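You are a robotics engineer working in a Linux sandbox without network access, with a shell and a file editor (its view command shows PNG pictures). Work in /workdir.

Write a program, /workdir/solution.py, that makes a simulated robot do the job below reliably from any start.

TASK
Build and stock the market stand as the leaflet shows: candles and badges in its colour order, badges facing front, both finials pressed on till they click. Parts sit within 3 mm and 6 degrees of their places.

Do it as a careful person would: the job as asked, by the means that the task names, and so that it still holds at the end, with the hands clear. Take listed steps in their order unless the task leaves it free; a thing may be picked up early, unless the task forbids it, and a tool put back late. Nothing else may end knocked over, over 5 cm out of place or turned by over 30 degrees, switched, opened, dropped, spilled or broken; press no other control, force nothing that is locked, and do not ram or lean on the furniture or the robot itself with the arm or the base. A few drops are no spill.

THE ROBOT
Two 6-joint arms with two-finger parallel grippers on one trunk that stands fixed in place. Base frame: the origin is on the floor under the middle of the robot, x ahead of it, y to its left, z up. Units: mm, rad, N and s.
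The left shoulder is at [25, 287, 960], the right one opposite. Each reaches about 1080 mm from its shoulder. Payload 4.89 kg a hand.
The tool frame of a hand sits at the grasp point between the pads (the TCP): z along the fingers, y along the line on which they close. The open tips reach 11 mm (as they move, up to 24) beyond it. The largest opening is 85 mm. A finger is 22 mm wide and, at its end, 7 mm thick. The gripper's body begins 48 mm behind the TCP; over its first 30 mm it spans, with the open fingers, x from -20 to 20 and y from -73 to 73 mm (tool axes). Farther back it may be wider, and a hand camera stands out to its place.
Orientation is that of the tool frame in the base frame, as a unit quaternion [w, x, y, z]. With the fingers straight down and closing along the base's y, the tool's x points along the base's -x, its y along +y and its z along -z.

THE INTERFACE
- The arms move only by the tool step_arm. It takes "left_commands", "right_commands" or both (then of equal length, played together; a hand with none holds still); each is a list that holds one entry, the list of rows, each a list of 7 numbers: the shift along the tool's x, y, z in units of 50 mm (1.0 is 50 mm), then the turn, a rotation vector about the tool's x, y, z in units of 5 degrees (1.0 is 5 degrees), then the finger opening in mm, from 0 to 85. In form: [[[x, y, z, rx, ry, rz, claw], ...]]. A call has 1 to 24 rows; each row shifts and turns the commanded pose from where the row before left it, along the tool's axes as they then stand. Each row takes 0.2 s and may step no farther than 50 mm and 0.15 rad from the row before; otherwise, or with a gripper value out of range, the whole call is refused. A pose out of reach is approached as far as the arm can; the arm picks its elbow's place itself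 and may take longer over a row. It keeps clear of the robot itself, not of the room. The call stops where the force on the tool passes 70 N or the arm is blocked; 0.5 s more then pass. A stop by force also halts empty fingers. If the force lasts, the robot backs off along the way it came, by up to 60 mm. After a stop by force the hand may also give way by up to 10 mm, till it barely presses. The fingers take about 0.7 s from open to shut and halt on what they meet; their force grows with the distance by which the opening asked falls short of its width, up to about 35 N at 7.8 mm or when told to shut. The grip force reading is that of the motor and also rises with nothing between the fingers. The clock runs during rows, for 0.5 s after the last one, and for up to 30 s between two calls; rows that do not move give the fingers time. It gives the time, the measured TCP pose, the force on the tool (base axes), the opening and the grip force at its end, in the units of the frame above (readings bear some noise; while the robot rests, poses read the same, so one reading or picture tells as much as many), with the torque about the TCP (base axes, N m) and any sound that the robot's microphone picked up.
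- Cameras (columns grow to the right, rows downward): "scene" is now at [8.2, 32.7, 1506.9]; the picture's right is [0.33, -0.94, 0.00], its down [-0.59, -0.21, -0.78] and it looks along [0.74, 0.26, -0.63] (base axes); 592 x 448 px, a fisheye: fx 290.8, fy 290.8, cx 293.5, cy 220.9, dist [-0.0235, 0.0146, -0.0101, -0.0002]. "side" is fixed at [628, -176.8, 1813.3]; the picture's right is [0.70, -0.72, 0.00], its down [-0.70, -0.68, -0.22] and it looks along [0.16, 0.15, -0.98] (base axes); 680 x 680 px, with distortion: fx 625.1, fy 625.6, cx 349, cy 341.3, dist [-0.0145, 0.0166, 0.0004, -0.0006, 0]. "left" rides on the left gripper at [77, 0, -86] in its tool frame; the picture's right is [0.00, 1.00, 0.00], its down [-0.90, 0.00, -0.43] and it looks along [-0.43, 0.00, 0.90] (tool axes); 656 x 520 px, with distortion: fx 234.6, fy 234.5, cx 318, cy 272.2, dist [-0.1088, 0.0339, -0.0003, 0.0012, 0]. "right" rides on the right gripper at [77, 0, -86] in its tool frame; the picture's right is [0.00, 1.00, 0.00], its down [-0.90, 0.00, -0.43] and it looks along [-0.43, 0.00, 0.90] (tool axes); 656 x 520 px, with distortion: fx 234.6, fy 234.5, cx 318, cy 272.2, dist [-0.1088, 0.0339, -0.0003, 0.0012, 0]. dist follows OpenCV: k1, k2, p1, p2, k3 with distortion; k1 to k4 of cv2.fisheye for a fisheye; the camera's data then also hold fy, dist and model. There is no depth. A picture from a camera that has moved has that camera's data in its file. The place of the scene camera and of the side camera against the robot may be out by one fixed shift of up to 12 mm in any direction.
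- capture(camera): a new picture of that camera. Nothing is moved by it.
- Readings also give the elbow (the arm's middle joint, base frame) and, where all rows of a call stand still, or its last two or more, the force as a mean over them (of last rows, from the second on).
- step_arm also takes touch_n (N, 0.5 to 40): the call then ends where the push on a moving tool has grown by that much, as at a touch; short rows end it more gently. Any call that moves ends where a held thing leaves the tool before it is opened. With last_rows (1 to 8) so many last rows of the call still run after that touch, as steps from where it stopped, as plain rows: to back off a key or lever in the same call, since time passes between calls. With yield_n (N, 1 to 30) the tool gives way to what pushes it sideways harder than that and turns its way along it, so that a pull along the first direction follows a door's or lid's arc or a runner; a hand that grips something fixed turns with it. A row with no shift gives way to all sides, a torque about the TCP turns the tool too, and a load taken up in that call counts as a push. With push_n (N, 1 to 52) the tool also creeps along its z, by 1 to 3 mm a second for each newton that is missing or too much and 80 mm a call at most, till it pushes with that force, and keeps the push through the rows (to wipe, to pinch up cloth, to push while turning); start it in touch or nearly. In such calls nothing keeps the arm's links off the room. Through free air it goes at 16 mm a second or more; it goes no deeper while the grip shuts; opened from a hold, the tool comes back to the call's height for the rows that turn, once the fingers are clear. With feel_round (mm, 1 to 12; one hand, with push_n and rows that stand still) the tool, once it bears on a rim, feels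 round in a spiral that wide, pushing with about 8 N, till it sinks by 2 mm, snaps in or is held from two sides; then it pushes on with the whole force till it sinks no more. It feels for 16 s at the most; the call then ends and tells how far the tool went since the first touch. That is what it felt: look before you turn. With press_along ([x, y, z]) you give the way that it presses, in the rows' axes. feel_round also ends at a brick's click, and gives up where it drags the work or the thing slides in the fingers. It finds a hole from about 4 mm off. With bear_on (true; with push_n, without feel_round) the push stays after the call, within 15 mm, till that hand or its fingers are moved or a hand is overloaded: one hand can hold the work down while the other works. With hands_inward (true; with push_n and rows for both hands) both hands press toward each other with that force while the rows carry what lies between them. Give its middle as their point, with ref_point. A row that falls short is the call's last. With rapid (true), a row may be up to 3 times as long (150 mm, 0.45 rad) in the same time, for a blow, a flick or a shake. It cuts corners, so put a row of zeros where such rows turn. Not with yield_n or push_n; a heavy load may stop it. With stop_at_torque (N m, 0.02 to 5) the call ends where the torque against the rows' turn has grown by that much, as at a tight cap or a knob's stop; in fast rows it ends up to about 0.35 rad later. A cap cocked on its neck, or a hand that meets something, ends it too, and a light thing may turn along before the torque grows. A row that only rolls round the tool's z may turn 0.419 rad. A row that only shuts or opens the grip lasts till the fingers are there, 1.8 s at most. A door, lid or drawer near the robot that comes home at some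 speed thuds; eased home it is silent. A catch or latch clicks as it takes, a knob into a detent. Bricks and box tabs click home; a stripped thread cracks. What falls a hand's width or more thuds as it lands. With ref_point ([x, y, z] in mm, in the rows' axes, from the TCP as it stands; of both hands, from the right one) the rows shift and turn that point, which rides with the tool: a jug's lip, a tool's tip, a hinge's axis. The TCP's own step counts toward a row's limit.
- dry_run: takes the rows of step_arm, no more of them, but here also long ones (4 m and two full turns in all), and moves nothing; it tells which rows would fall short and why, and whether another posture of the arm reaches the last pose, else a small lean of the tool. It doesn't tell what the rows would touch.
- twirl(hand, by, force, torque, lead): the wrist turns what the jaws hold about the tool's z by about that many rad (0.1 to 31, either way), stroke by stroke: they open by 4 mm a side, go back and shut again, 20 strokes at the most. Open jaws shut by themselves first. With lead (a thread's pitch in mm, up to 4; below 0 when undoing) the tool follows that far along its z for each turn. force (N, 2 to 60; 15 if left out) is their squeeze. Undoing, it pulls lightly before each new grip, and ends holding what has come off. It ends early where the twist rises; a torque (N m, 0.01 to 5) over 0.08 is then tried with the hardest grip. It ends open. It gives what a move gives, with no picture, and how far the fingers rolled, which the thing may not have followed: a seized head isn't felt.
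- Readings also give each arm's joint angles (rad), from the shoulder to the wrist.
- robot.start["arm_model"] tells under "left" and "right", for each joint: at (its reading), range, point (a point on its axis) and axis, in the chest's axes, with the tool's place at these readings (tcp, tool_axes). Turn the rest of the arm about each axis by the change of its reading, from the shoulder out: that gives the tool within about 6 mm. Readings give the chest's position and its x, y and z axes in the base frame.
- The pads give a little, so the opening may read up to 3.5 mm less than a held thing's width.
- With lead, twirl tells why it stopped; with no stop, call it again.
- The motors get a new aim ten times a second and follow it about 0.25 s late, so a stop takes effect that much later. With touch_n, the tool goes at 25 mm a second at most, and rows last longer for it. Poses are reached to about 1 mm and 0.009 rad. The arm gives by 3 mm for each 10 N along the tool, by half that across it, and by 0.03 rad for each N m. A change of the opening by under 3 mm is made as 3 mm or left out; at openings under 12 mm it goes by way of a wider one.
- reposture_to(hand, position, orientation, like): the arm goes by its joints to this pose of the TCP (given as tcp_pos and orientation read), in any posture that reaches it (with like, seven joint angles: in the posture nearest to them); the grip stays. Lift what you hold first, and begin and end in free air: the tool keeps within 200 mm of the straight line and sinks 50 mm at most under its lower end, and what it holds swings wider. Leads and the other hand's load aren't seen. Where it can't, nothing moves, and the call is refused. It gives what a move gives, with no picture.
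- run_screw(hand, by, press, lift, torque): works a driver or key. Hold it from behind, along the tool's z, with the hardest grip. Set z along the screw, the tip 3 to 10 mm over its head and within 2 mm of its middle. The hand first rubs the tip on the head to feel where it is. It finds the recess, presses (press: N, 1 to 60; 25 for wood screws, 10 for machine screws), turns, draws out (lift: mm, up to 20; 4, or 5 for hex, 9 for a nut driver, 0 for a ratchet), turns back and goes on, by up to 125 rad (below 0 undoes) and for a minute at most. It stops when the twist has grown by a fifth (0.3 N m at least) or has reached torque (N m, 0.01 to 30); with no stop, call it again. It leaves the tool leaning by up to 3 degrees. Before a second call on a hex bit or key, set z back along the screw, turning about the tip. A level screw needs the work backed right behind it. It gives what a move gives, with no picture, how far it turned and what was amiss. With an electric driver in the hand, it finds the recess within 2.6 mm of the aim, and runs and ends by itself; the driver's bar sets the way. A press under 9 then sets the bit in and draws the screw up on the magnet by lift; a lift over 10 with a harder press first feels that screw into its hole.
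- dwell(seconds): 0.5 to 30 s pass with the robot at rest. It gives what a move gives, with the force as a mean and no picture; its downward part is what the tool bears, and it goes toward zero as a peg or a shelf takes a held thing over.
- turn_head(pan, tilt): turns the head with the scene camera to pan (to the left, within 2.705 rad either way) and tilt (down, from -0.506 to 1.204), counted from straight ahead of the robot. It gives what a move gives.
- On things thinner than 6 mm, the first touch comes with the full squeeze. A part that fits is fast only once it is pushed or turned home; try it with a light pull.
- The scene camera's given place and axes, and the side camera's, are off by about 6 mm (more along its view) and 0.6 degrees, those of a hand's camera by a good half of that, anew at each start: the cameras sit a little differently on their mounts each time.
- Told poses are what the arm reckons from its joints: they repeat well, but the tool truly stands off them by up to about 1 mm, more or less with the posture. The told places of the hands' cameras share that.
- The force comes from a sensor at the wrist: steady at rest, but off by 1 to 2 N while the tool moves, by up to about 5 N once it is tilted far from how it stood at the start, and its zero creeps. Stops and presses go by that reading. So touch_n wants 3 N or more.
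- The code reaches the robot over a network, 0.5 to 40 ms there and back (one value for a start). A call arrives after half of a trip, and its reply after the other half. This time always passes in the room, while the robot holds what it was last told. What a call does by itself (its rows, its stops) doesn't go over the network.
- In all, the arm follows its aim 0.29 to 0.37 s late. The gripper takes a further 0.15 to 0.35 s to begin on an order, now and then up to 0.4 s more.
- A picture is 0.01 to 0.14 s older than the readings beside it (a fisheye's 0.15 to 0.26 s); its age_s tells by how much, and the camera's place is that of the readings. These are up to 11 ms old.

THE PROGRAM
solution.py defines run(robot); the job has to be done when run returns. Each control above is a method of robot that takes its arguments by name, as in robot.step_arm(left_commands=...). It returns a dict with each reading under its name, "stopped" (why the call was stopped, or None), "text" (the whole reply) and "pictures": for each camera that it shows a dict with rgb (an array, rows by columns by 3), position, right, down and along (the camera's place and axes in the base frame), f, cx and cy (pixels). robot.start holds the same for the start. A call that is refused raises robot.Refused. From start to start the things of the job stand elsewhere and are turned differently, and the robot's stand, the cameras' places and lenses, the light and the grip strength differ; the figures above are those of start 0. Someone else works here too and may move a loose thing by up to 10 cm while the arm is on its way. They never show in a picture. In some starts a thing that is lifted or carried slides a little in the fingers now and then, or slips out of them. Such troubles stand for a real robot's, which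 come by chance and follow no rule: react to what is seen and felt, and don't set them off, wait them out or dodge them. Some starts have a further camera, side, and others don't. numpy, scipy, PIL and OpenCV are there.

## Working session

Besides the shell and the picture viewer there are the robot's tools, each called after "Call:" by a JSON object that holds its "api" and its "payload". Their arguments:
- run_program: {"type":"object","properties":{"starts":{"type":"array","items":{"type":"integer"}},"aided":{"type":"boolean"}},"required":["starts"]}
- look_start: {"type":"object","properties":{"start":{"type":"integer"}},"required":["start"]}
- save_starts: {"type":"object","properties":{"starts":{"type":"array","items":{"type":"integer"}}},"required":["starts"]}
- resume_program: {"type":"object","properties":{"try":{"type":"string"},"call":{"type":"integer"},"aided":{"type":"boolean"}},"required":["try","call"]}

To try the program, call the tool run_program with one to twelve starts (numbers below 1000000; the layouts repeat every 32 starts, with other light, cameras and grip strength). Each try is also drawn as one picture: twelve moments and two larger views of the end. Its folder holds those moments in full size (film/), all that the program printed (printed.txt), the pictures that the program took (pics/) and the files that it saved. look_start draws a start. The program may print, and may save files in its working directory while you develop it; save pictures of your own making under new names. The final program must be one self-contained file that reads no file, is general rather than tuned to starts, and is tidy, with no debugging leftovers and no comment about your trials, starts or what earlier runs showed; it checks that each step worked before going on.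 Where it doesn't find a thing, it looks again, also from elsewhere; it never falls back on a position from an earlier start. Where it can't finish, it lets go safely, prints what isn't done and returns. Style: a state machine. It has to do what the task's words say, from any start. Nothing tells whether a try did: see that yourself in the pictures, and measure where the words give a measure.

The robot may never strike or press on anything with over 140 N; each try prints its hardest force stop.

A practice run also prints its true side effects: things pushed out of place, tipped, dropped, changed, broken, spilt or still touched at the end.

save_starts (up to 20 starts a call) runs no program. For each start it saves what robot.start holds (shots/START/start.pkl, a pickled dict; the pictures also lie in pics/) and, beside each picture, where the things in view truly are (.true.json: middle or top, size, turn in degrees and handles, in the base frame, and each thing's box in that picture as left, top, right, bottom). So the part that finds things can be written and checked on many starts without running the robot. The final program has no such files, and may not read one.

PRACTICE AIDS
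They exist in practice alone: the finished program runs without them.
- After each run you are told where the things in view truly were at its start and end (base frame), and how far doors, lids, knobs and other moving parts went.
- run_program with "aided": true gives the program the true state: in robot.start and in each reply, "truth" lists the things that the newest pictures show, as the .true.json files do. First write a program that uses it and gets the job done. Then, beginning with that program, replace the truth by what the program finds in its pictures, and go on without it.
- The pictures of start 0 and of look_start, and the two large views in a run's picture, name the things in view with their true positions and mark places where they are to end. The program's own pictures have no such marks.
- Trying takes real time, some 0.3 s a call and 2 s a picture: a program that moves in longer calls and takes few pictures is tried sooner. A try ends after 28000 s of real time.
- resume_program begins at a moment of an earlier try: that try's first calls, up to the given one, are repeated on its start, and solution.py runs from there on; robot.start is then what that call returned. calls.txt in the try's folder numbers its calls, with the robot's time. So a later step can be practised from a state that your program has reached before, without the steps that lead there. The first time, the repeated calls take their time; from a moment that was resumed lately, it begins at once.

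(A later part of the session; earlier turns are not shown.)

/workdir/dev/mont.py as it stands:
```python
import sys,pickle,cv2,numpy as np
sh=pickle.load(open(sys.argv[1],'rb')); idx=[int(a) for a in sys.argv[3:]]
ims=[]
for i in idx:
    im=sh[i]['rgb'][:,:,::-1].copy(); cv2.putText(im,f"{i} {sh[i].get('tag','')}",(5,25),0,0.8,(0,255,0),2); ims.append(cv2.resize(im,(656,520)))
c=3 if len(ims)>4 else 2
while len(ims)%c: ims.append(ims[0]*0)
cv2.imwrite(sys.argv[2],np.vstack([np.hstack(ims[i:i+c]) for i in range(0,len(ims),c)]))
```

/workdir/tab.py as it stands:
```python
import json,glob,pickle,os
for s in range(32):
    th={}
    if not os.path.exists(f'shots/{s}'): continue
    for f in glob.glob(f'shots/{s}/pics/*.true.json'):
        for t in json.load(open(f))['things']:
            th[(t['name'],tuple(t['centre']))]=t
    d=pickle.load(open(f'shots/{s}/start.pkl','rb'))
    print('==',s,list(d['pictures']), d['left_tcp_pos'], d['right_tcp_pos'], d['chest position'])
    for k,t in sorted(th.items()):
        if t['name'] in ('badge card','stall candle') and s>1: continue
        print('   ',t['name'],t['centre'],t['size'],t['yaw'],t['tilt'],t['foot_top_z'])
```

View /workdir/start0/pics/000_scene.png

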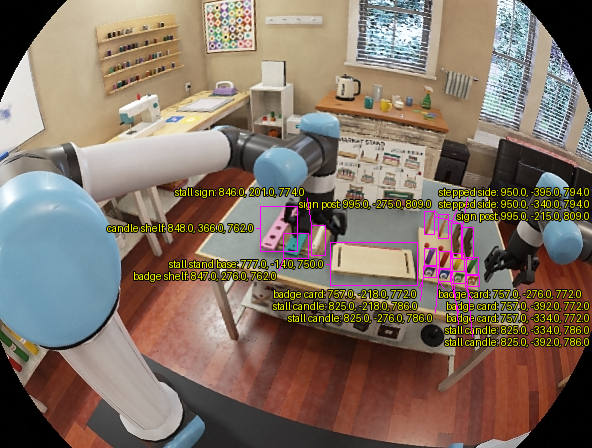

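View /workdir/start0/pics/000_side.png

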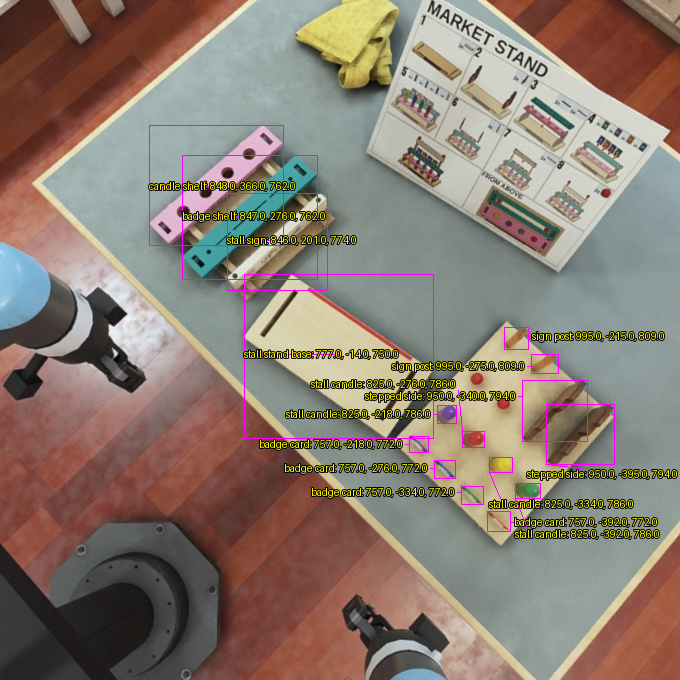

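```bash
cd /workdir; python3 tab.py | head -60; python3 - <<'E'
import pickle
d=pickle.load(open('shots/0/start.pkl','rb'))
for k,v in d.items():
    if k!='pictures': print(k,v if k!='text' else '')
for k,p in d['pictures'].items(): print(k,{a:b for a,b in p.items() if a!='rgb'})
E
cat shots/0/pics/*side*.true.json | head -c 2500; ls runs/005_start0 runs/005_start0/film; cat runs/005_start0/calls.txt | head -20
```

```text
== 0 ['scene', 'right', 'left', 'side'] [538.7, 155.2, 1026.4] [539.8, -346.3, 1015.3] [0.0, 0.1, 959.9]
    badge card [757.0, -392.0, 772.0] [36.0, 6.0, 56.0] -90.0 2 [744.0, 800.0]
    badge card [757.0, -334.0, 772.0] [36.0, 6.0, 56.0] -90.0 2 [744.0, 800.0]
    badge card [757.0, -276.0, 772.0] [36.0, 6.0, 56.0] -90.0 2 [744.0, 800.0]
    badge card [757.0, -218.0, 772.0] [36.0, 6.0, 56.0] -90.0 2 [744.0, 800.0]
    badge shelf [847.0, 276.0, 762.0] [280.0, 54.0, 12.0] -1.0 0 [756.0, 768.0]
    candle shelf [848.0, 366.0, 762.0] [280.0, 54.0, 12.0] -1.0 0 [756.0, 768.0]
    sign post [995.0, -275.0, 809.0] [14.0, 14.0, 127.0] -90.0 0 [745.0, 872.0]
    sign post [995.0, -215.0, 809.0] [14.0, 14.0, 127.0] -90.0 0 [745.0, 872.0]
    stall candle [825.0, -392.0, 786.0] [22.0, 22.0, 85.0] -90.0 0 [744.0, 829.0]
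    stall candle [825.0, -334.0, 786.0] [22.0, 22.0, 85.0] -90.0 0 [744.0, 829.0]
    stall candle [825.0, -276.0, 786.0] [22.0, 22.0, 85.0] -90.0 0 [744.0, 829.0]
    stall candle [825.0, -218.0, 786.0] [22.0, 22.0, 85.0] -90.0 0 [744.0, 829.0]
    stall sign [846.0, 201.0, 774.0] [224.0, 16.0, 36.0] -1.0 0 [756.0, 792.0]
    stall stand base [777.0, -14.0, 750.0] [300.0, 142.0, 20.0] 99.0 0 [740.0, 760.0]
    stepped side [950.0, -395.0, 794.0] [9.0, 120.0, 100.0] -90.0 0 [744.0, 844.0]
    stepped side [950.0, -340.0, 794.0] [9.0, 120.0, 100.0] -90.0 0 [744.0, 844.0]
== 1 ['scene', 'right', 'left', 'side'] [526.2, 193.3, 1091.8] [600.6, -412.5, 1026.6] [0.0, 0.1, 960.0]
    badge card [694.0, -393.0, 772.0] [36.0, 6.0, 56.0] -90.0 2 [744.0, 800.0]
    badge card [695.0, -335.0, 772.0] [36.0, 6.0, 56.0] -90.0 2 [744.0, 800.0]
    badge card [695.0, -277.0, 772.0] [36.0, 6.0, 56.0] -90.0 2 [744.0, 800.0]
    badge card [696.0, -219.0, 772.0] [36.0, 6.0, 56.0] -90.0 2 [744.0, 800.0]
    badge shelf [755.0, 275.0, 762.0] [280.0, 54.0, 12.0] 175.0 0 [756.0, 768.0]
    candle shelf [707.0, 382.0, 762.0] [280.0, 54.0, 12.0] -6.0 0 [756.0, 768.0]
    sign post [933.0, -278.0, 809.0] [14.0, 14.0, 127.0] -90.0 0 [745.0, 872.0]
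    sign post [933.0, -218.0, 809.0] [14.0, 14.0, 127.0] -90.0 0 [745.0, 872.0]
    stall candle [762.0, -394.0, 786.0] [22.0, 22.0, 85.0] -90.0 0 [744.0, 829.0]
    stall candle [763.0, -336.0, 786.0] [22.0, 22.0, 85.0] -90.0 0 [744.0, 829.0]
    stall candle [763.0, -278.0, 786.0] [22.0, 22.0, 85.0] -90.0 0 [744.0, 829.0]
    stall candle [763.0, -220.0, 786.0] [22.0, 22.0, 85.0] -90.0 0 [744.0, 829.0]
    stall sign [682.0, 201.0, 771.0] [224.0, 16.0, 36.0] -179.0 7 [740.0, 803.0]
    stall stand base [717.0, -5.0, 750.0] [300.0, 142.0, 20.0] 88.0 0 [740.0, 760.0]
    stepped side [887.0, -398.0, 794.0] [9.0, 120.0, 100.0] -90.0 0 [744.0, 844.0]
    stepped side [888.0, -343.0, 794.0] [9.0, 120.0, 100.0] -90.0 0 [744.0, 844.0]
== 2 ['scene', 'right', 'left', 'side'] [634.6, 155.3, 1009.6] [496.6, -329.0, 1087.9] [-0.1, 0.2, 960.0]
    badge shelf [792.0, 272.0, 762.0] [280.0, 54.0, 12.0] 177.0 0 [756.0, 768.0]
    candle shelf [875.0, 373.0, 761.0] [280.0, 54.0, 12.0] -179.0 4 [746.0, 777.0]
    sign post [956.0, -284.0, 809.0] [14.0, 14.0, 127.0] -90.0 0 [745.0, 872.0]
    sign post [956.0, -224.0, 809.0] [14.0, 14.0, 127.0] -90.0 0 [745.0, 872.0]
    stall sign [759.0, 210.0, 771.0] [224.0, 16.0, 36.0] 179.0 4 [746.0, 796.0]
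    stall stand base [725.0, 1.0, 750.0] [300.0, 142.0, 20.0] 67.0 0 [740.0, 760.0]
    stepped side [911.0, -404.0, 794.0] [9.0, 120.0, 100.0] -90.0 0 [744.0, 844.0]
    stepped side [911.0, -349.0, 794.0] [9.0, 120.0, 100.0] -90.0 0 [744.0, 844.0]
== 3 ['scene', 'right', 'left', 'side'] [533.6, 171.2, 1044.4] [512.4, -225.4, 1047.7] [-0.1, 0.1, 960.0]
    badge shelf [803.0, 334.0, 762.0] [280.0, 54.0, 12.0] 0.0 0 [756.0, 768.0]
    candle shelf [877.0, 423.0, 761.0] [280.0, 54.0, 12.0] 179.0 4 [746.0, 777.0]
    sign post [941.0, -242.0, 809.0] [14.0, 14.0, 127.0] -94.0 0 [745.0, 872.0]
    sign post [945.0, -182.0, 809.0] [14.0, 14.0, 127.0] -94.0 0 [745.0, 872.0]
    stall sign [804.0, 259.0, 774.0] [224.0, 16.0, 36.0] 0.0 0 [756.0, 792.0]
    stall stand base [796.0, 59.0, 750.0] [300.0, 142.0, 20.0] 43.0 0 [740.0, 760.0]
    stepped side [887.0, -358.0, 794.0] [9.0, 120.0, 100.0] -94.0 0 [744.0, 844.0]
    stepped side [891.0, -303.0, 794.0] [9.0, 120.0, 100.0] -94.0 0 [744.0, 844.0]
== 4 ['scene', 'right', 'left', 'side'] [637.0, 236.3, 1087.0] [629.6, -303.8, 992.4] [0.2, -0.1, 960.1]
    badge shelf [903.0, 295.0, 762.0] [280.0, 54.0, 12.0] 4.0 0 [756.0, 768.0]
    candle shelf [846.0, 379.0, 762.0] [280.0, 54.0, 12.0] 1.0 0 [756.0, 768.0]
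    sign post [985.0, -281.0, 809.0] [14.0, 14.0, 127.0] -89.0 0 [745.0, 872.0]
    sign post [985.0, -221.0, 809.0] [14.0, 14.0, 127.0] -89.0 0 [745.0, 872.0]
    stall sign [735.0, 213.0, 772.0] [224.0, 16.0, 36.0] -7.0 7 [740.0, 803.0]
    stall stand base [810.0, -6.0, 750.0] [300.0, 142.0, 20.0] 22.0 0 [740.0, 760.0]
    stepped side [941.0, -401.0, 794.0] [9.0, 120.0, 100.0] -89.0 0 [744.0, 844.0]
stopped None
text 
t 0.0
left_tcp_pos [538.7, 155.2, 1026.4]
left_orientation [0.0, -0.001, 1.0, 0.001]
left_force [0.0, 0.0, 0.0]
left_torque [0.0, 0.0, 0.0]
left_opening 85.2
left_grip_force 0.0
left_joint angles [0.258, 0.131, 0.0, 1.733, 1.862, 1.571, 0.26]
left_elbow [112.1, 399.0, 1381.0]
right_tcp_pos [539.8, -346.3, 1015.3]
right_orientation [0.0, 0.0, 1.0, 0.0]
right_force [0.0, 0.0, 0.0]
right_torque [0.0, 0.0, 0.0]
right_opening 85.2
right_grip_force 0.1
right_joint angles [-0.127, -0.009, 0.0, 1.911, 1.902, 1.571, -0.127]
right_elbow [56.9, -413.1, 1385.1]
chest position [0.0, 0.1, 959.9]
chest axes [[1.0, 0.0, 0.0], [0.0, 1.0, 0.0], [0.0, 0.0, 1.0]]
head pan, tilt [0.333, 0.677]
arm_model {'left': {'at': [0.25831, 0.13038, 0.0, 1.73224, 1.86157, 1.57167, 0.25936], 'range': [[-2.96706, 2.96706], [-1.65806, 1.95477], [0.0, 0.0], [0.03491, 2.86234], [-1.15192, 4.76475], [-2.96706, 2.96706], [-3.05433, 3.05433]], 'point': [[60.0, 420.0, 0.0], [24.8, 286.6, 0.0], [24.8, 286.6, 0.0], [111.7, 399.1, 421.4], [474.6, 303.2, 308.6], [442.2, 180.4, 308.6], [538.8, 155.0, 208.4]], 'axis': [[0.0, 0.0, -1.0], [0.2554, 0.9668, 0.0], [0.0, 0.0, 0.0], [0.2554, 0.9668, 0.0], [-0.2554, -0.9668, 0.0], [0.9668, -0.2554, -0.0011], [0.0009, -0.0011, 1.0]], 'slides': [False, False, False, False, False, False, False], 'tcp': [538.7, 155.2, 66.4], 'tool_axes': [[-1.0, -0.0011, 0.0009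], [-0.0011, 1.0, 0.0011], [-0.0009, 0.0011, -1.0]]}, 'right': {'at': [-0.12706, -0.00925, 0.0, 1.91166, 1.90171, 1.57097, -0.12776], 'range': [[-2.96706, 2.96706], [-1.65806, 1.95477], [0.0, 0.0], [0.03491, 2.86234], [-1.15192, 4.76475], [-2.96706, 2.96706], [-3.05433, 3.05433]], 'point': [[60.0, -420.0, 0.0], [77.5, -283.1, 0.0], [77.5, -283.1, 0.0], [57.0, -412.6, 425.0], [424.6, -459.6, 297.4], [440.7, -333.6, 297.4], [539.9, -346.3, 197.3]], 'axis': [[0.0, 0.0, 1.0], [0.1268, 0.9919, 0.0], [0.0, 0.0, 0.0], [0.1268, 0.9919, 0.0], [-0.1268, -0.9919, 0.0], [-0.9919, 0.1268, 0.0007], [-0.0007, -0.0002, -1.0]], 'slides': [False, False, False, False, False, False, False], 'tcp': [539.8, -346.3, 55.3], 'tool_axes': [[-1.0, -0.0007, 0.0007], [-0.0007, 1.0, -0.0002], [-0.0007, -0.0002, -1.0]]}}
scene {'position': array([   8.2,   32.7, 1506.9]), 'right': array([ 0.3279, -0.9447,  0.    ]), 'down': array([-0.5922, -0.2055, -0.7791]), 'along': array([ 0.7361,  0.2555, -0.6268]), 'f': 290.8, 'cx': 293.5, 'cy': 220.9, 'fy': 290.8, 'dist': array([-0.0235,  0.0146, -0.0101, -0.0002]), 'model': 'fisheye', 'age_s': 0.232}
right {'position': array([ 464.2, -345.5, 1101.7]), 'right': array([ 1.0e-04,  1.0e+00, -1.3e-03]), 'down': array([9.032e-01, 5.000e-04, 4.293e-01]), 'along': array([ 0.4293, -0.0012, -0.9032]), 'f': 234.6, 'cx': 318.0, 'cy': 272.2, 'fy': 234.5, 'dist': array([-0.1088,  0.0339, -0.0003,  0.0012,  0.    ]), 'model': 'radial', 'age_s': 0.052}
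left {'position': array([ 462.4,  154.9, 1112.5]), 'right': array([-4.e-04,  1.e+00,  5.e-04]), 'down': array([9.033e-01, 1.000e-04, 4.292e-01]), 'along': array([ 4.292e-01,  6.000e-04, -9.033e-01]), 'f': 234.6, 'cx': 318.0, 'cy': 272.2, 'fy': 234.5, 'dist': array([-0.1088,  0.0339, -0.0003,  0.0012,  0.    ]), 'model': 'radial', 'age_s': 0.047}
side {'position': array([ 628. , -176.8, 1813.3]), 'right': array([ 0.6968, -0.7173,  0.    ]), 'down': array([-0.6999, -0.6799, -0.219 ]), 'along': array([ 0.1571,  0.1526, -0.9757]), 'f': 625.1, 'cx': 349.0, 'cy': 341.3, 'fy': 625.6, 'dist': array([-0.0145,  0.0166,  0.0004, -0.0006,  0.    ]), 'model': 'radial', 'age_s': 0.027}
{"time_s": 0.0, "things": [{"name": "stall stand base", "centre": [777.0, -14.0, 750.0], "size": [300.0, 142.0, 20.0], "yaw": 99.0, "tilt": 0, "foot_top_z": [740.0, 760.0], "box": [244, 274, 433, 438]}, {"name": "stepped side", "centre": [950.0, -340.0, 794.0], "size": [9.0, 120.0, 100.0], "yaw": -90.0, "tilt": 0, "foot_top_z": [744.0, 844.0], "box": [522, 380, 587, 441]}, {"name": "stepped side", "centre": [950.0, -395.0, 794.0], "size": [9.0, 120.0, 100.0], "yaw": -90.0, "tilt": 0, "foot_top_z": [744.0, 844.0], "box": [546, 404, 614, 464]}, {"name": "badge shelf", "centre": [847.0, 276.0, 762.0], "size": [280.0, 54.0, 12.0], "yaw": -1.0, "tilt": 0, "foot_top_z": [756.0, 768.0], "box": [182, 155, 317, 279]}, {"name": "candle shelf", "centre": [848.0, 366.0, 762.0], "size": [280.0, 54.0, 12.0], "yaw": -1.0, "tilt": 0, "foot_top_z": [756.0, 768.0], "box": [149, 125, 283, 245]}, {"name": "badge card", "centre": [757.0, -276.0, 772.0], "size": [36.0, 6.0, 56.0], "yaw": -90.0, "tilt": 2, "foot_top_z": [744.0, 800.0], "box": [434, 460, 455, 478]}, {"name": "badge card", "centre": [757.0, -392.0, 772.0], "size":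 [36.0, 6.0, 56.0], "yaw": -90.0, "tilt": 2, "foot_top_z": [744.0, 800.0], "box": [487, 511, 510, 531]}, {"name": "badge card", "centre": [757.0, -218.0, 772.0], "size": [36.0, 6.0, 56.0], "yaw": -90.0, "tilt": 2, "foot_top_z": [744.0, 800.0], "box": [409, 436, 428, 452]}, {"name": "badge card", "centre": [757.0, -334.0, 772.0], "size": [36.0, 6.0, 56.0], "yaw": -90.0, "tilt": 2, "foot_top_z": [744.0, 800.0], "box": [461, 486, 483, 504]}, {"name": "stall candle", "centre": [825.0, -334.0, 786.0], "size": [22.0, 22.0, 85.0], "yaw": -90.0, "tilt": 0, "foot_top_z": [744.0, 829.0], "box": [489, 457, 512, 472]}, {"name": "stall candle", "centre": [825.0, -218.0, 786.0], "size": [22.0, 22.0, 85.0], "yaw": -90.0, "tilt": 0, "foot_top_z": [744.0, 829.0], "box": [437, 405, 456, 423]}, {"name": "stall candle", "centre": [825.0, -392.0, 786.0], "size": [22.0, 22.0, 85.0], "yaw": -90.0, "tilt": 0, "foot_top_z": [744.0, 829.0], "box": [515, 483, 540, 498]}, {"name": "stall candle", "centre": [825.0, -276.0, 786.0], "size": [22.0, 22.0, 85.0], "yaw": -90.0, "tilt": 0, "foot_top_z": [744.0, 829.0], "box": [462, 431, 484, 447]}, {"name": "sign post", "centre": [995.0, -215.0, 809.0], "size": [14.0, 14.0, 127.0], "yaw": -90.0, "tilt": 0, "foot_top_z": [745.0, 872.0], "box": [504, 327, 528, 349]}, {"name": "sign post", "centre": [995.0, -275.0, 809.0], "size": [14.0, 14.0,runs/005_start0:
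calls.txt
film
film.png
pics
printed.txt
shots.pkl
solution.py

runs/005_start0/film:
00_0s.png
01_11s.png
02_29s.png
03_40s.png
04_54s.png
05_70s.png
06_82s.png
07_99s.png
08_113s.png
09_127s.png
10_150s.png
11_164s.png
1 3.1 s step_arm
2 5.8 s step_arm
3 7.6 s step_arm
4 9.8 s step_arm
5 10.6 s step_arm
6 11.4 s step_arm
7 12.2 s step_arm
8 13.1 s step_arm
9 13.9 s step_arm
10 14.7 s step_arm
11 15.6 s step_arm
12 16.4 s step_arm
13 17.2 s step_arm
14 18.0 s step_arm
15 18.9 s step_arm
16 19.7 s step_arm
17 20.5 s step_arm
18 21.4 s step_arm
19 22.2 s step_arm
20 23.0 s step_armTraceback (most recent call last):
  File "/workdir/tab.py", line 12, in <module>
    print('   ',t['name'],t['centre'],t['size'],t['yaw'],t['tilt'],t['foot_top_z'])
    ~~~~~^^^^^^^^^^^^^^^^^^^^^^^^^^^^^^^^^^^^^^^^^^^^^^^^^^^^^^^^^^^^^^^^^^^^^^^^^^
BrokenPipeError: [Errno 32] Broken pipe
```

```bash
cd /workdir; python3 dev/mont.py runs/005_start0/shots.pkl v/a.png 0 1 2 3 4 8 9 13 14;python3 dev/mont.py runs/005_start0/shots.pkl v/b.png 15 16 18 19 20 21 22 23 24; cat dev/x2.py; python3 tab.py | grep -E "==|base|shelf|stall sign" | awk '{printf "%s ", $0} /base/{print ""}' | sed 's/\.0//g; s/\[280, 54, 12\]//g; s/\[224, 16, 36\]//g; s/\[300, 142, 20\]//g; s/\[.scene.*960\]//; s/  */ /g' | cut -c1-330
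```

```text
def run(robot):
    x=X(robot); np.set_printoptions(suppress=True,precision=2)
    def raw(rows,**kw):
        x.last=robot.step_arm(right_commands=[[list(map(float,r))+[x.claw['right']] for r in rows]],**kw)
        p,R=x.pose('right'); print('   raw',np.sum(rows,0)[:3]*50,np.sum(rows,0)[3:]*5,p,np.degrees(Rot.from_matrix(R@DOWN).as_rotvec()),x.last['right_force'],x.last['stopped'],x.last['t'])
    try:
        x.move('left',[780,250,1000],tool(-90,0))
        x.grip('left',0)
        x.move('left',[780,60,960],tool(-90,45))
        x.move('right',[800,-300,950],tool())
        for i in range(3): raw([[0]*6])
        for d in [.3]*4+[-.3]*4+[1,1,-1,-1]: raw([[0,d/50,0,0,0,0]])
        for d in [.3]*3+[-.3]*3: raw([[d/50,0,0,0,0,0]])
        for d in [.2,.2,-.2,-.2]: raw([[0,0,0,d/5,0,d/5]])
        for i in range(2):
            raw([[0,.9,0,0,0,0]]*3); raw([[0]*6]); raw([[0,-.9,0,0,0,0]]*3); raw([[0]*6])
        def show(p,R,w,R2,z):
            p=np.array(p,float); up=p+[0,0,60]
            x.claw['right']=w
            x.move('right',[p[0]-30,p[1],940],R); x.move('right',up,R); x.snap('right','pre'); x.move('right',p,R,15); x.move('right',p,R,15); x.snap('right','at')
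            x.grip('right',0); print(x.last['right_force'],x.last['right_torque']); x.snap('right','held'); x.move('right',up,R,15); x.move('right',[p[0]-30,p[1],1000],R); x.snap('right','held')
            x.move('right',[780,-50,1000],R2); x.move('right',[780,-50,z],R2); x.snap('left','show'); x.move('right',[780,-50,1000],R2)
            x.move('right',[p[0]-30,p[1],1000],R); x.move('right',p+[0,0,25],R); x.move('right',p+[0,0,25],R); x.move('right',p-[0,0,2],R,5,touch_n=6); print(x.last['text'][:300])
            x.grip('right',w); x.move('right',up,R); x.move('right',[p[0]-30,p[1],940],R)
        show([760,-276.4,812],tool(90,0),16,tool(0,0),950)
        show([825,-218,822],tool(),36,tool(),960)
        show([910,-215.5,781],tool(),34,tool(),925)
        show([965,-340,830],tool(0,15),24,tool(0,15),965)
        show([995-3,-215.3,860],tool(0,20),24,tool(0,20),990)
    finally: x.save()
== 0 ['scene', 'right', 'left', 'side'] [538.7, 155.2, 1026.4] [539.8, -346.3, 1015.3] [0, 0.1, 959.9] badge shelf [847, 276, 762] -1 0 [756, 768] candle shelf [848, 366, 762] -1 0 [756, 768] stall sign [846, 201, 774] -1 0 [756, 792] stall stand base [777, -14, 750] 99 0 [740, 760] 
== 1 badge shelf [755, 275, 762] 175 0 [756, 768] candle shelf [707, 382, 762] -6 0 [756, 768] stall sign [682, 201, 771] -179 7 [740, 803] stall stand base [717, -5, 750] 88 0 [740, 760] 
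== 2 badge shelf [792, 272, 762] 177 0 [756, 768] candle shelf [875, 373, 761] -179 4 [746, 777] stall sign [759, 210, 771] 179 4 [746, 796] stall stand base [725, 1, 750] 67 0 [740, 760] 
== 3 badge shelf [803, 334, 762] 0 0 [756, 768] candle shelf [877, 423, 761] 179 4 [746, 777] stall sign [804, 259, 774] 0 0 [756, 792] stall stand base [796, 59, 750] 43 0 [740, 760] 
== 4 ['scene', 'right', 'left', 'side'] [637, 236.3, 1087] [629.6, -303.8, 992.4] [0.2, -0.1, 960.1] badge shelf [903, 295, 762] 4 0 [756, 768] candle shelf [846, 379, 762] 1 0 [756, 768] stall sign [735, 213, 772] -7 7 [740, 803] stall stand base [810, -6, 750] 22 0 [740, 760] 
== 5 ['scene', 'right', 'left', 'side'] [536.5, 161.8, 1017.2] [548.6, -294.5, 997] [0.1, 0.1, 959.9] badge shelf [805, 231, 762] -1 0 [756, 768] candle shelf [806, 321, 762] -1 0 [756, 768] stall sign [804, 156, 774] -1 0 [756, 792] stall stand base [799, -79, 750] -159 0 [740, 760] 
== 6 ['scene', 'right', 'left', 'side'] [604.8, 345.5, 1005.6] [630, -189.6, 1055.9] [0.1, 0, 960.1] badge shelf [855, 423, 762] 6 0 [756, 768] candle shelf [845, 513, 762] 6 0 [756, 768] stall sign [838, 345, 774] 175 0 [756, 792] stall stand base [827, 195, 750] 0 0 [740, 760] 
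== 7 ['scene', 'right', 'left', 'side'] [528.6, 186.1, 1024.2] [574.1, -363.3, 1022.8] [-0.1, 0.2, 959.9] badge shelf [795, 289, 762] -6 0 [756, 768] candle shelf [804, 378, 762] -6 0 [756, 768] stall sign [787, 214, 774] -6 0 [756, 792] stall stand base [760, -8, 750] 19 0 [740, 760] 
== 8 ['scene', 'right', 'left', 'side'] [524.7, 197.2, 1061.3] [649.7, -435.6, 986.1] [0.1, -0, 959.9] badge shelf [828, 252, 762] -13 0 [756, 768] candle shelf [848, 339, 762] -13 0 [756, 768] stall sign [812, 178, 774] -13 0 [756, 792] stall stand base [857, -38, 750] -167 0 [740, 760] 
== 9 ['scene', 'right', 'left', 'side'] [543.3, 270.8, 1006.6] [601.4, -244.1, 1079.1] [0.1, 0.1, 959.9] badge shelf [800, 340, 762] 0 0 [756, 768] candle shelf [800, 430, 762] 0 0 [756, 768] stall sign [793, 274, 774] -6 0 [756, 792] stall stand base [722, 107, 750] 170 0 [740, 760] 
== 10 badge shelf [799, 327, 762] 1 0 [756, 768] candle shelf [843, 407, 762] 177 0 [756, 768] stall sign [801, 252, 774] 1 0 [756, 792] stall stand base [787, 26, 750] 29 0 [740, 760] 
== 11 badge shelf [829, 325, 762] 180 0 [756, 768] candle shelf [800, 430, 762] 0 0 [756, 768] stall sign [800, 265, 774] 0 0 [756, 792] stall stand base [815, 48, 750] -73 0 [740, 760] 
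== 12 badge shelf [800, 390, 762] 0 0 [756, 768] candle shelf [800, 480, 762] 0 0 [756, 768] stall sign [693, 316, 773] 7 8 [740, 805] stall stand base [771, 106, 750] -121 0 [740, 760] 
== 13 ['scene', 'right', 'left', 'side'] [589.8, 175.2, 1044.9] [608.7, -319.9, 988.8] [-0.1, -0.1, 960.1] badge shelf [800, 290, 762] 0 0 [756, 768] candle shelf [800, 380, 762] 0 0 [756, 768] stall sign [800, 215, 774] 0 0 [756, 792] stall stand base [791, 1, 750] -136 0 [740, 760] 
== 14 ['scene', 'right', 'left', 'side'] [582.9, 259.4, 1081.6] [377.4, -623.2, 1023.2] [0.1, 0.1, 960.1] badge shelf [889, 309, 762] -7 0 [756, 768] candle shelf [901, 399, 762] -7 0 [756, 768] stall sign [836, 238, 771] 179 4 [746, 797] stall stand base [860, 88, 750] 7 0 [740, 760] 
== 15 ['scene', 'right', 'left', 'side'] [539.5, 152.6, 1043.2] [591.9, -337.4, 1005.2] [-0.1, -0.1, 959.9] badge shelf [946, 308, 762] -6 6 [740, 784] candle shelf [864, 421, 762] -9 0 [756, 768] stall sign [828, 229, 768] -17 10 [740, 797] stall stand base [856, 25, 750] 174 0 [740, 760] 
== 16 ['scene', 'right', 'left', 'side'] [670.9, 361.8, 1025.2] [512, -227.7, 1066.1] [-0.1, 0, 960.2] badge shelf [850, 440, 762] 0 0 [756, 768] candle shelf [793, 538, 762] -177 0 [756, 768] stall sign [850, 365, 774] 0 0 [756, 792] stall stand base [822, 106, 750] 178 0 [740, 760] 
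== 17 badge shelf [775, 255, 762] -24 0 [756, 768] candle shelf [812, 337, 762] -24 0 [756, 768] stall sign [744, 187, 774] -24 0 [756, 792] stall stand base [772, -7, 750] -12 0 [740, 760] 
== 18 ['scene', 'right', 'left', 'side'] [537.9, 158.6, 1018.9] [653.9, -274.3, 1050.5] [0.1, 0.2, 960.1] badge shelf [850, 290, 762] 0 0 [756, 768] candle shelf [850, 380, 762] 0 0 [756, 768] stall sign [769, 222, 774] -173 5 [746, 802] stall stand base [851, 19, 750] 141 0 [740, 760] 
== 19 ['scene', 'right', 'left', 'side'] [551.8, 96.6, 1059] [637.9, -468, 1002.7] [-0.1, 0.1, 960.1] badge shelf [802, 201, 762] -7 0 [756, 768] candle shelf [813, 290, 762] -7 0 [756, 768] stall sign [792, 126, 774] -7 0 [756, 792] stall stand base [781, -75, 750] -162 0 [740, 760] 
== 20 ['scene', 'right', 'left', 'side'] [533.1, 176.6, 1008.6] [376.6, -628.4, 984.7] [-0.1, 0.2, 960.1] badge shelf [898, 330, 762] 3 0 [756, 768] candle shelf [850, 430, 762] 0 0 [756, 768] stall sign [850, 265, 774] 0 0 [756, 792] stall stand base [799, 25, 750] -30 0 [740, 760] 
== 21 badge shelf [800, 340, 762] 0 0 [756, 768] candle shelf [740, 435, 761] -6 3 [746, 775] stall sign [800, 265, 774] 0 0 [756, 792] stall stand base [771, 76, 750] -19 0 [740, 760] 
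== 22 badge shelf [802, 329, 762] -1 0 [756, 768] candle shelf [804, 419, 762] -1 0 [756, 768] stall sign [800, 254, 774] -1 0 [756, 792] stall stand base [754, 39, 750] 2 0 [740, 760] 
== 23 badge shelf [736, 226, 761] -5 4 [746, 775] candle shelf [800, 330, 762] 0 0 [756, 768] stall sign [800, 165, 774] 0 0 [756, 792] stall stand base [792, -113, 750] 9 0 [740, 760] 
== 24 ['scene', 'right', 'left', 'side'] [531.8, 179.5, 1011] [625.8, -223.3, 1086.5] [0, -0.3, 960.1] badge shelf [780, 358, 762] -18 0 [756, 768] candle shelf [807, 444, 762] -18 0 [756, 768] stall sign [757, 287, 774] -18 0 [756, 792] stall stand base [752, 62, 750] 167 0 [740, 760] 
== 25 badge shelf [800, 390, 762] 0 0 [756, 768] candle shelf [800, 480, 762] 0 0 [756, 768] stall sign [800, 315, 774] 0 0 [756, 792] stall stand base [739, 122, 750] 142 0 [740, 760] 
== 26 ['scene', 'right', 'left', 'side'] [604.3, 241.2, 1061.7] [711.6, -346.2, 1003.9] [-0.2, 0, 959.8] badge shelf [905, 337, 762] 3 0 [756, 768] candle shelf [900, 427, 762] 3 0 [756, 768] stall sign [859, 233, 772] -174 4 [746, 797] stall stand base [891, 50, 750] -172 0 [740, 760] 
== 27 ['scene', 'right', 'left', 'side'] [630, 241.2, 988.8] [652.7, -202.3, 988.8] [0.1, -0.1, 959.9] badge shelf [756, 352, 762] 20 0 [756, 768] candle shelf [825, 459, 762] -164 6 [740, 783] stall sign [781, 282, 774] 20 0 [756, 792] stall stand base [800, 54, 750] 172 0 [740, 760] 
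== 28 badge shelf [850, 340, 762] 0 0 [756, 768] candle shelf [881, 420, 762] -178 0 [756, 768] stall sign [850, 265, 774] 0 0 [756, 792] stall stand base [873, 49, 750] 105 0 [740, 760] 
== 29 ['scene', 'right', 'left', 'side'] [639.5, 216.5, 997.8] [552.8, -290, 1048.5] [0.1, -0.2, 959.9] badge shelf [850, 290, 762] 0 0 [756, 768] candle shelf [850, 380, 762] 0 0 [756, 768] stall sign [850, 215, 774] 0 0 [756, 792] stall stand base [818, 34, 750] 176 0 [740, 760] 
== 30 ['scene', 'right', 'left', 'side'] [657, 275.6, 1051.1] [692.5, -296.2, 1011.7] [-0.1, 0, 959.9] badge shelf [800, 390, 762] 0 0 [756, 768] candle shelf [800, 480, 762] 0 0 [756, 768] stall sign [800, 315, 774] 0 0 [756, 792] stall stand base [797, 118, 750] 37 0 [740, 760] 
== 31 badge shelf [796, 331, 762] -1 0 [756, 768] candle shelf [798, 421, 762] -1 0 [756, 768] stall sign [794, 256, 774] -1 0 [756, 792] stall stand base [739, 56, 750] -139 0 [740, 760] 
```

View /workdir/v/a.png

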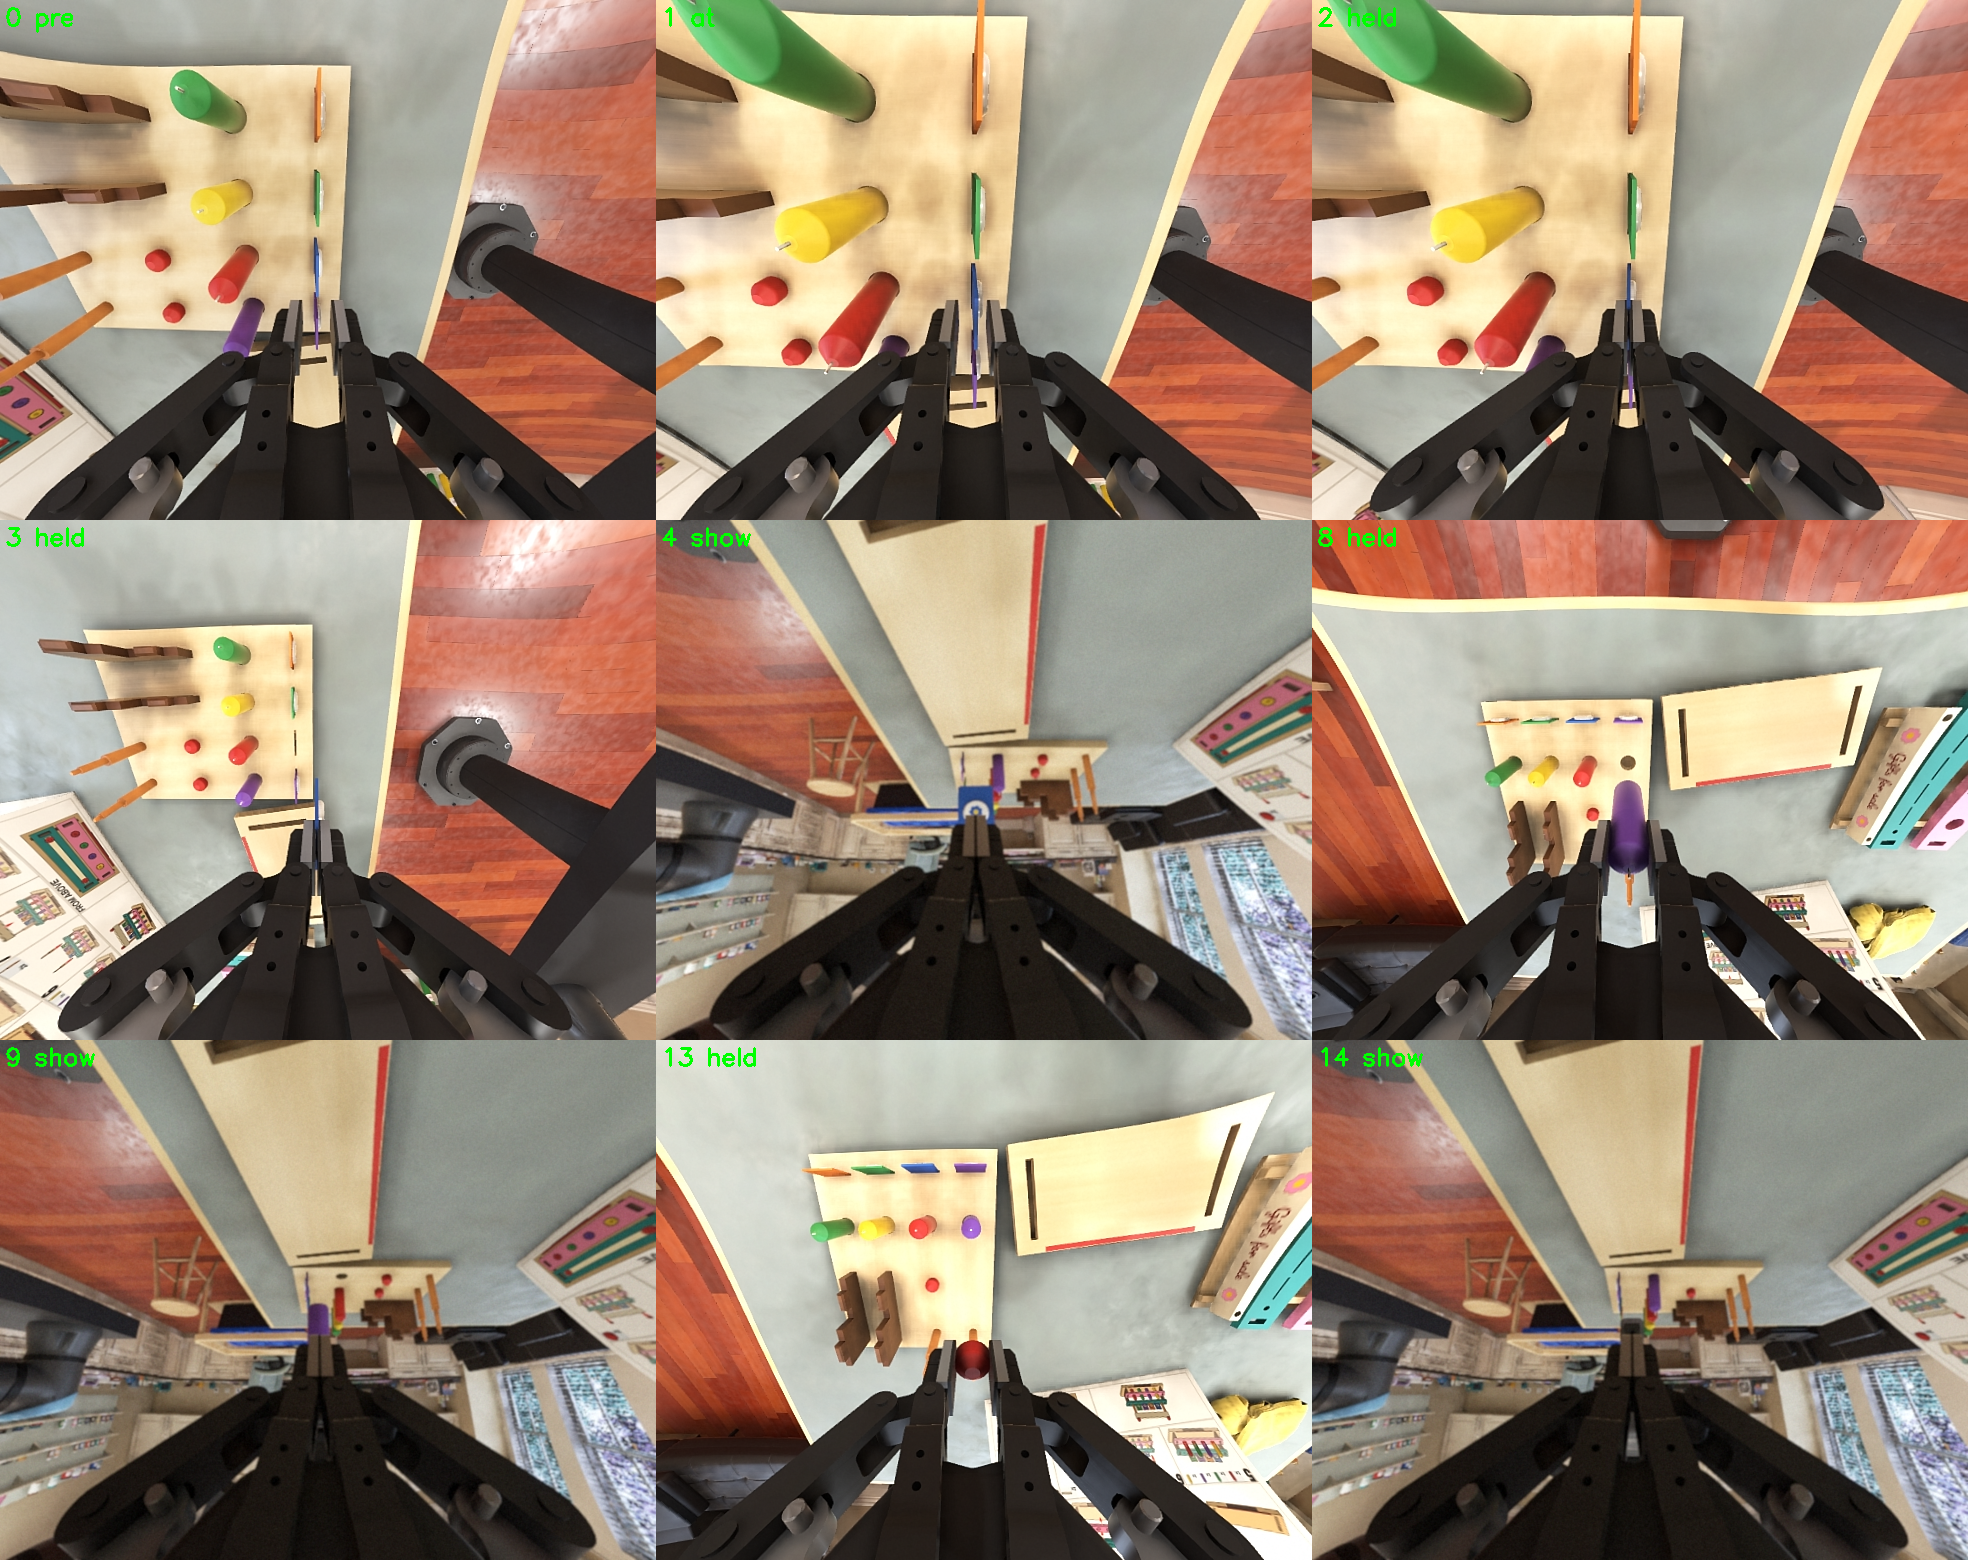

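View /workdir/v/b.png

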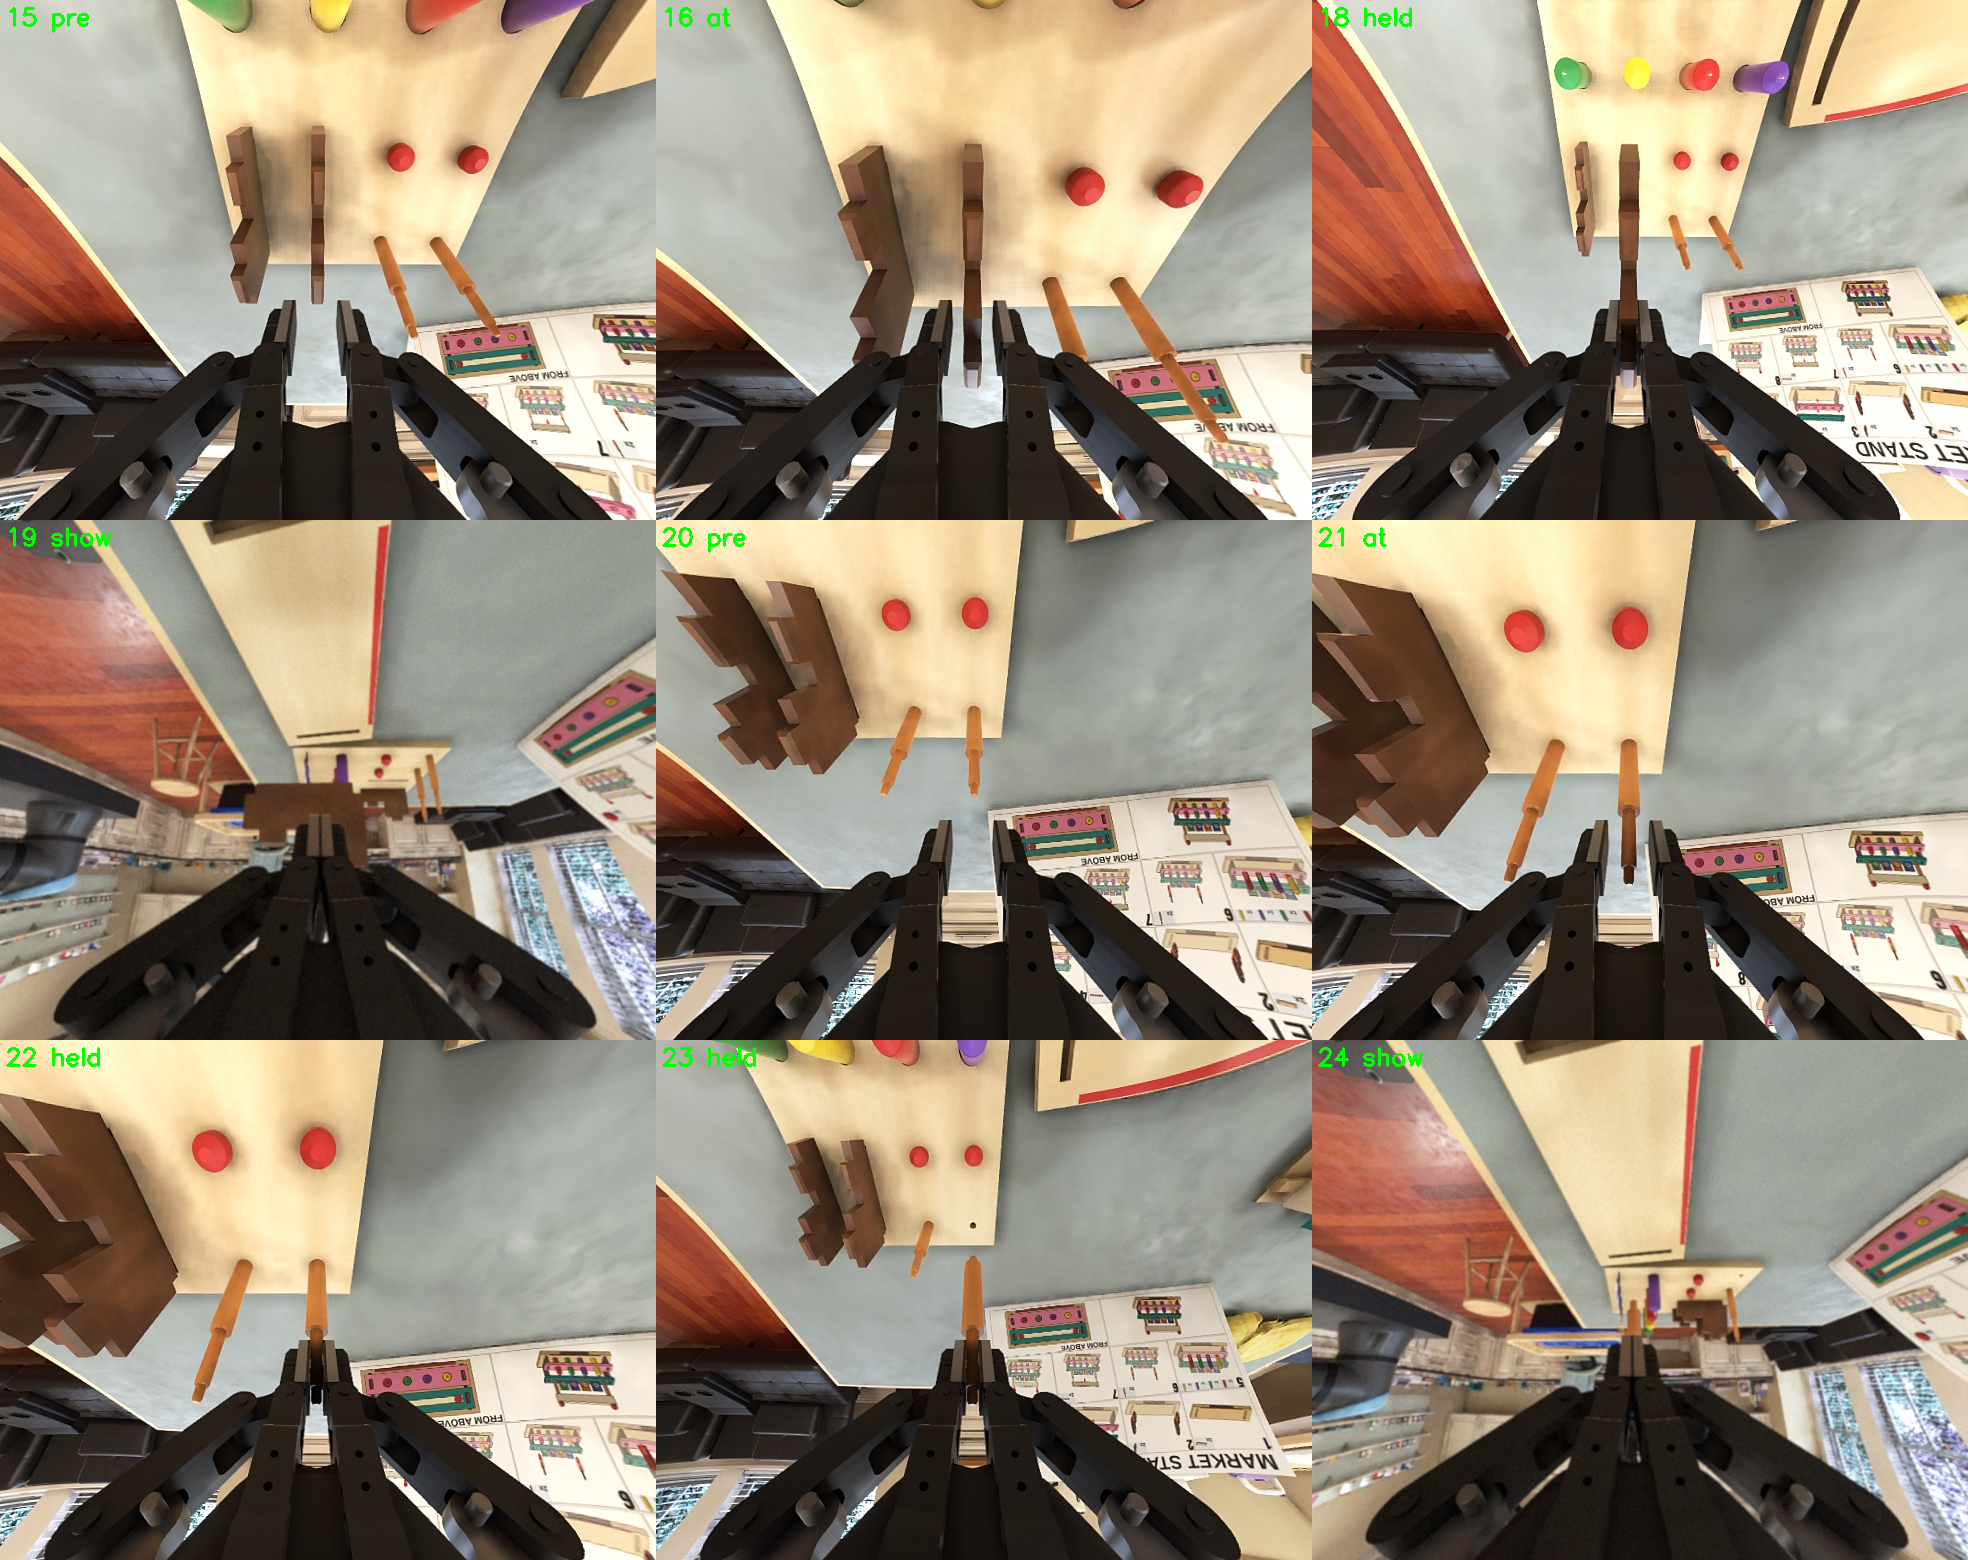

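```bash
cd /workdir; cat > dev/sheet2.py <<'E'
import pickle,cv2,numpy as np
ims=[]
for s in range(32):
    d=pickle.load(open(f'shots/{s}/start.pkl','rb'))
    for c in ('left','right'):
        im=d['pictures'][c]['rgb'][::-1,:,::-1][190:470,60:600].copy()
        im=cv2.resize(im,(250,130),interpolation=cv2.INTER_AREA); cv2.putText(im,f'{s}{c[0]}',(2,14),0,.5,(0,255,0),1); ims.append(im)
cv2.imwrite('v/a.png',np.vstack([np.hstack(ims[i:i+8]) for i in range(0,64,8)]))
# ortho side views
ims=[]
for s in range(32):
    d=pickle.load(open(f'shots/{s}/start.pkl','rb')); p=d['pictures']['side']
    X,Y=np.meshgrid(np.arange(1400,480,-4.),np.arange(700,-620,-4.),indexing='ij')
    P=np.stack([X,Y,X*0+750],-1)
    R=np.array([p['right'],p['down'],p['along']]); c=(P-p['position'])@R.T
    x,y=c[...,0]/c[...,2],c[...,1]/c[...,2]; k1,k2=p['dist'][:2]; r2=x*x+y*y; dd=1+k1*r2+k2*r2*r2
    im=cv2.remap(np.ascontiguousarray(p['rgb'][:,:,::-1]),(p['f']*x*dd+p['cx']).astype(np.float32),(p['fy']*y*dd+p['cy']).astype(np.float32),cv2.INTER_LINEAR)
    for g in (600,1100): im[(1400-g)//4,::3]=(255,0,0)
    cv2.putText(im,f'{s}',(2,14),0,.5,(0,255,0),2); ims.append(im)
while len(ims)%6: ims.append(ims[0]*0)
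cv2.imwrite('v/b.png',np.vstack([np.hstack(ims[i:i+6]) for i in range(0,36,6)]))
E
python3 dev/sheet2.py
```

```text
(no output)
```

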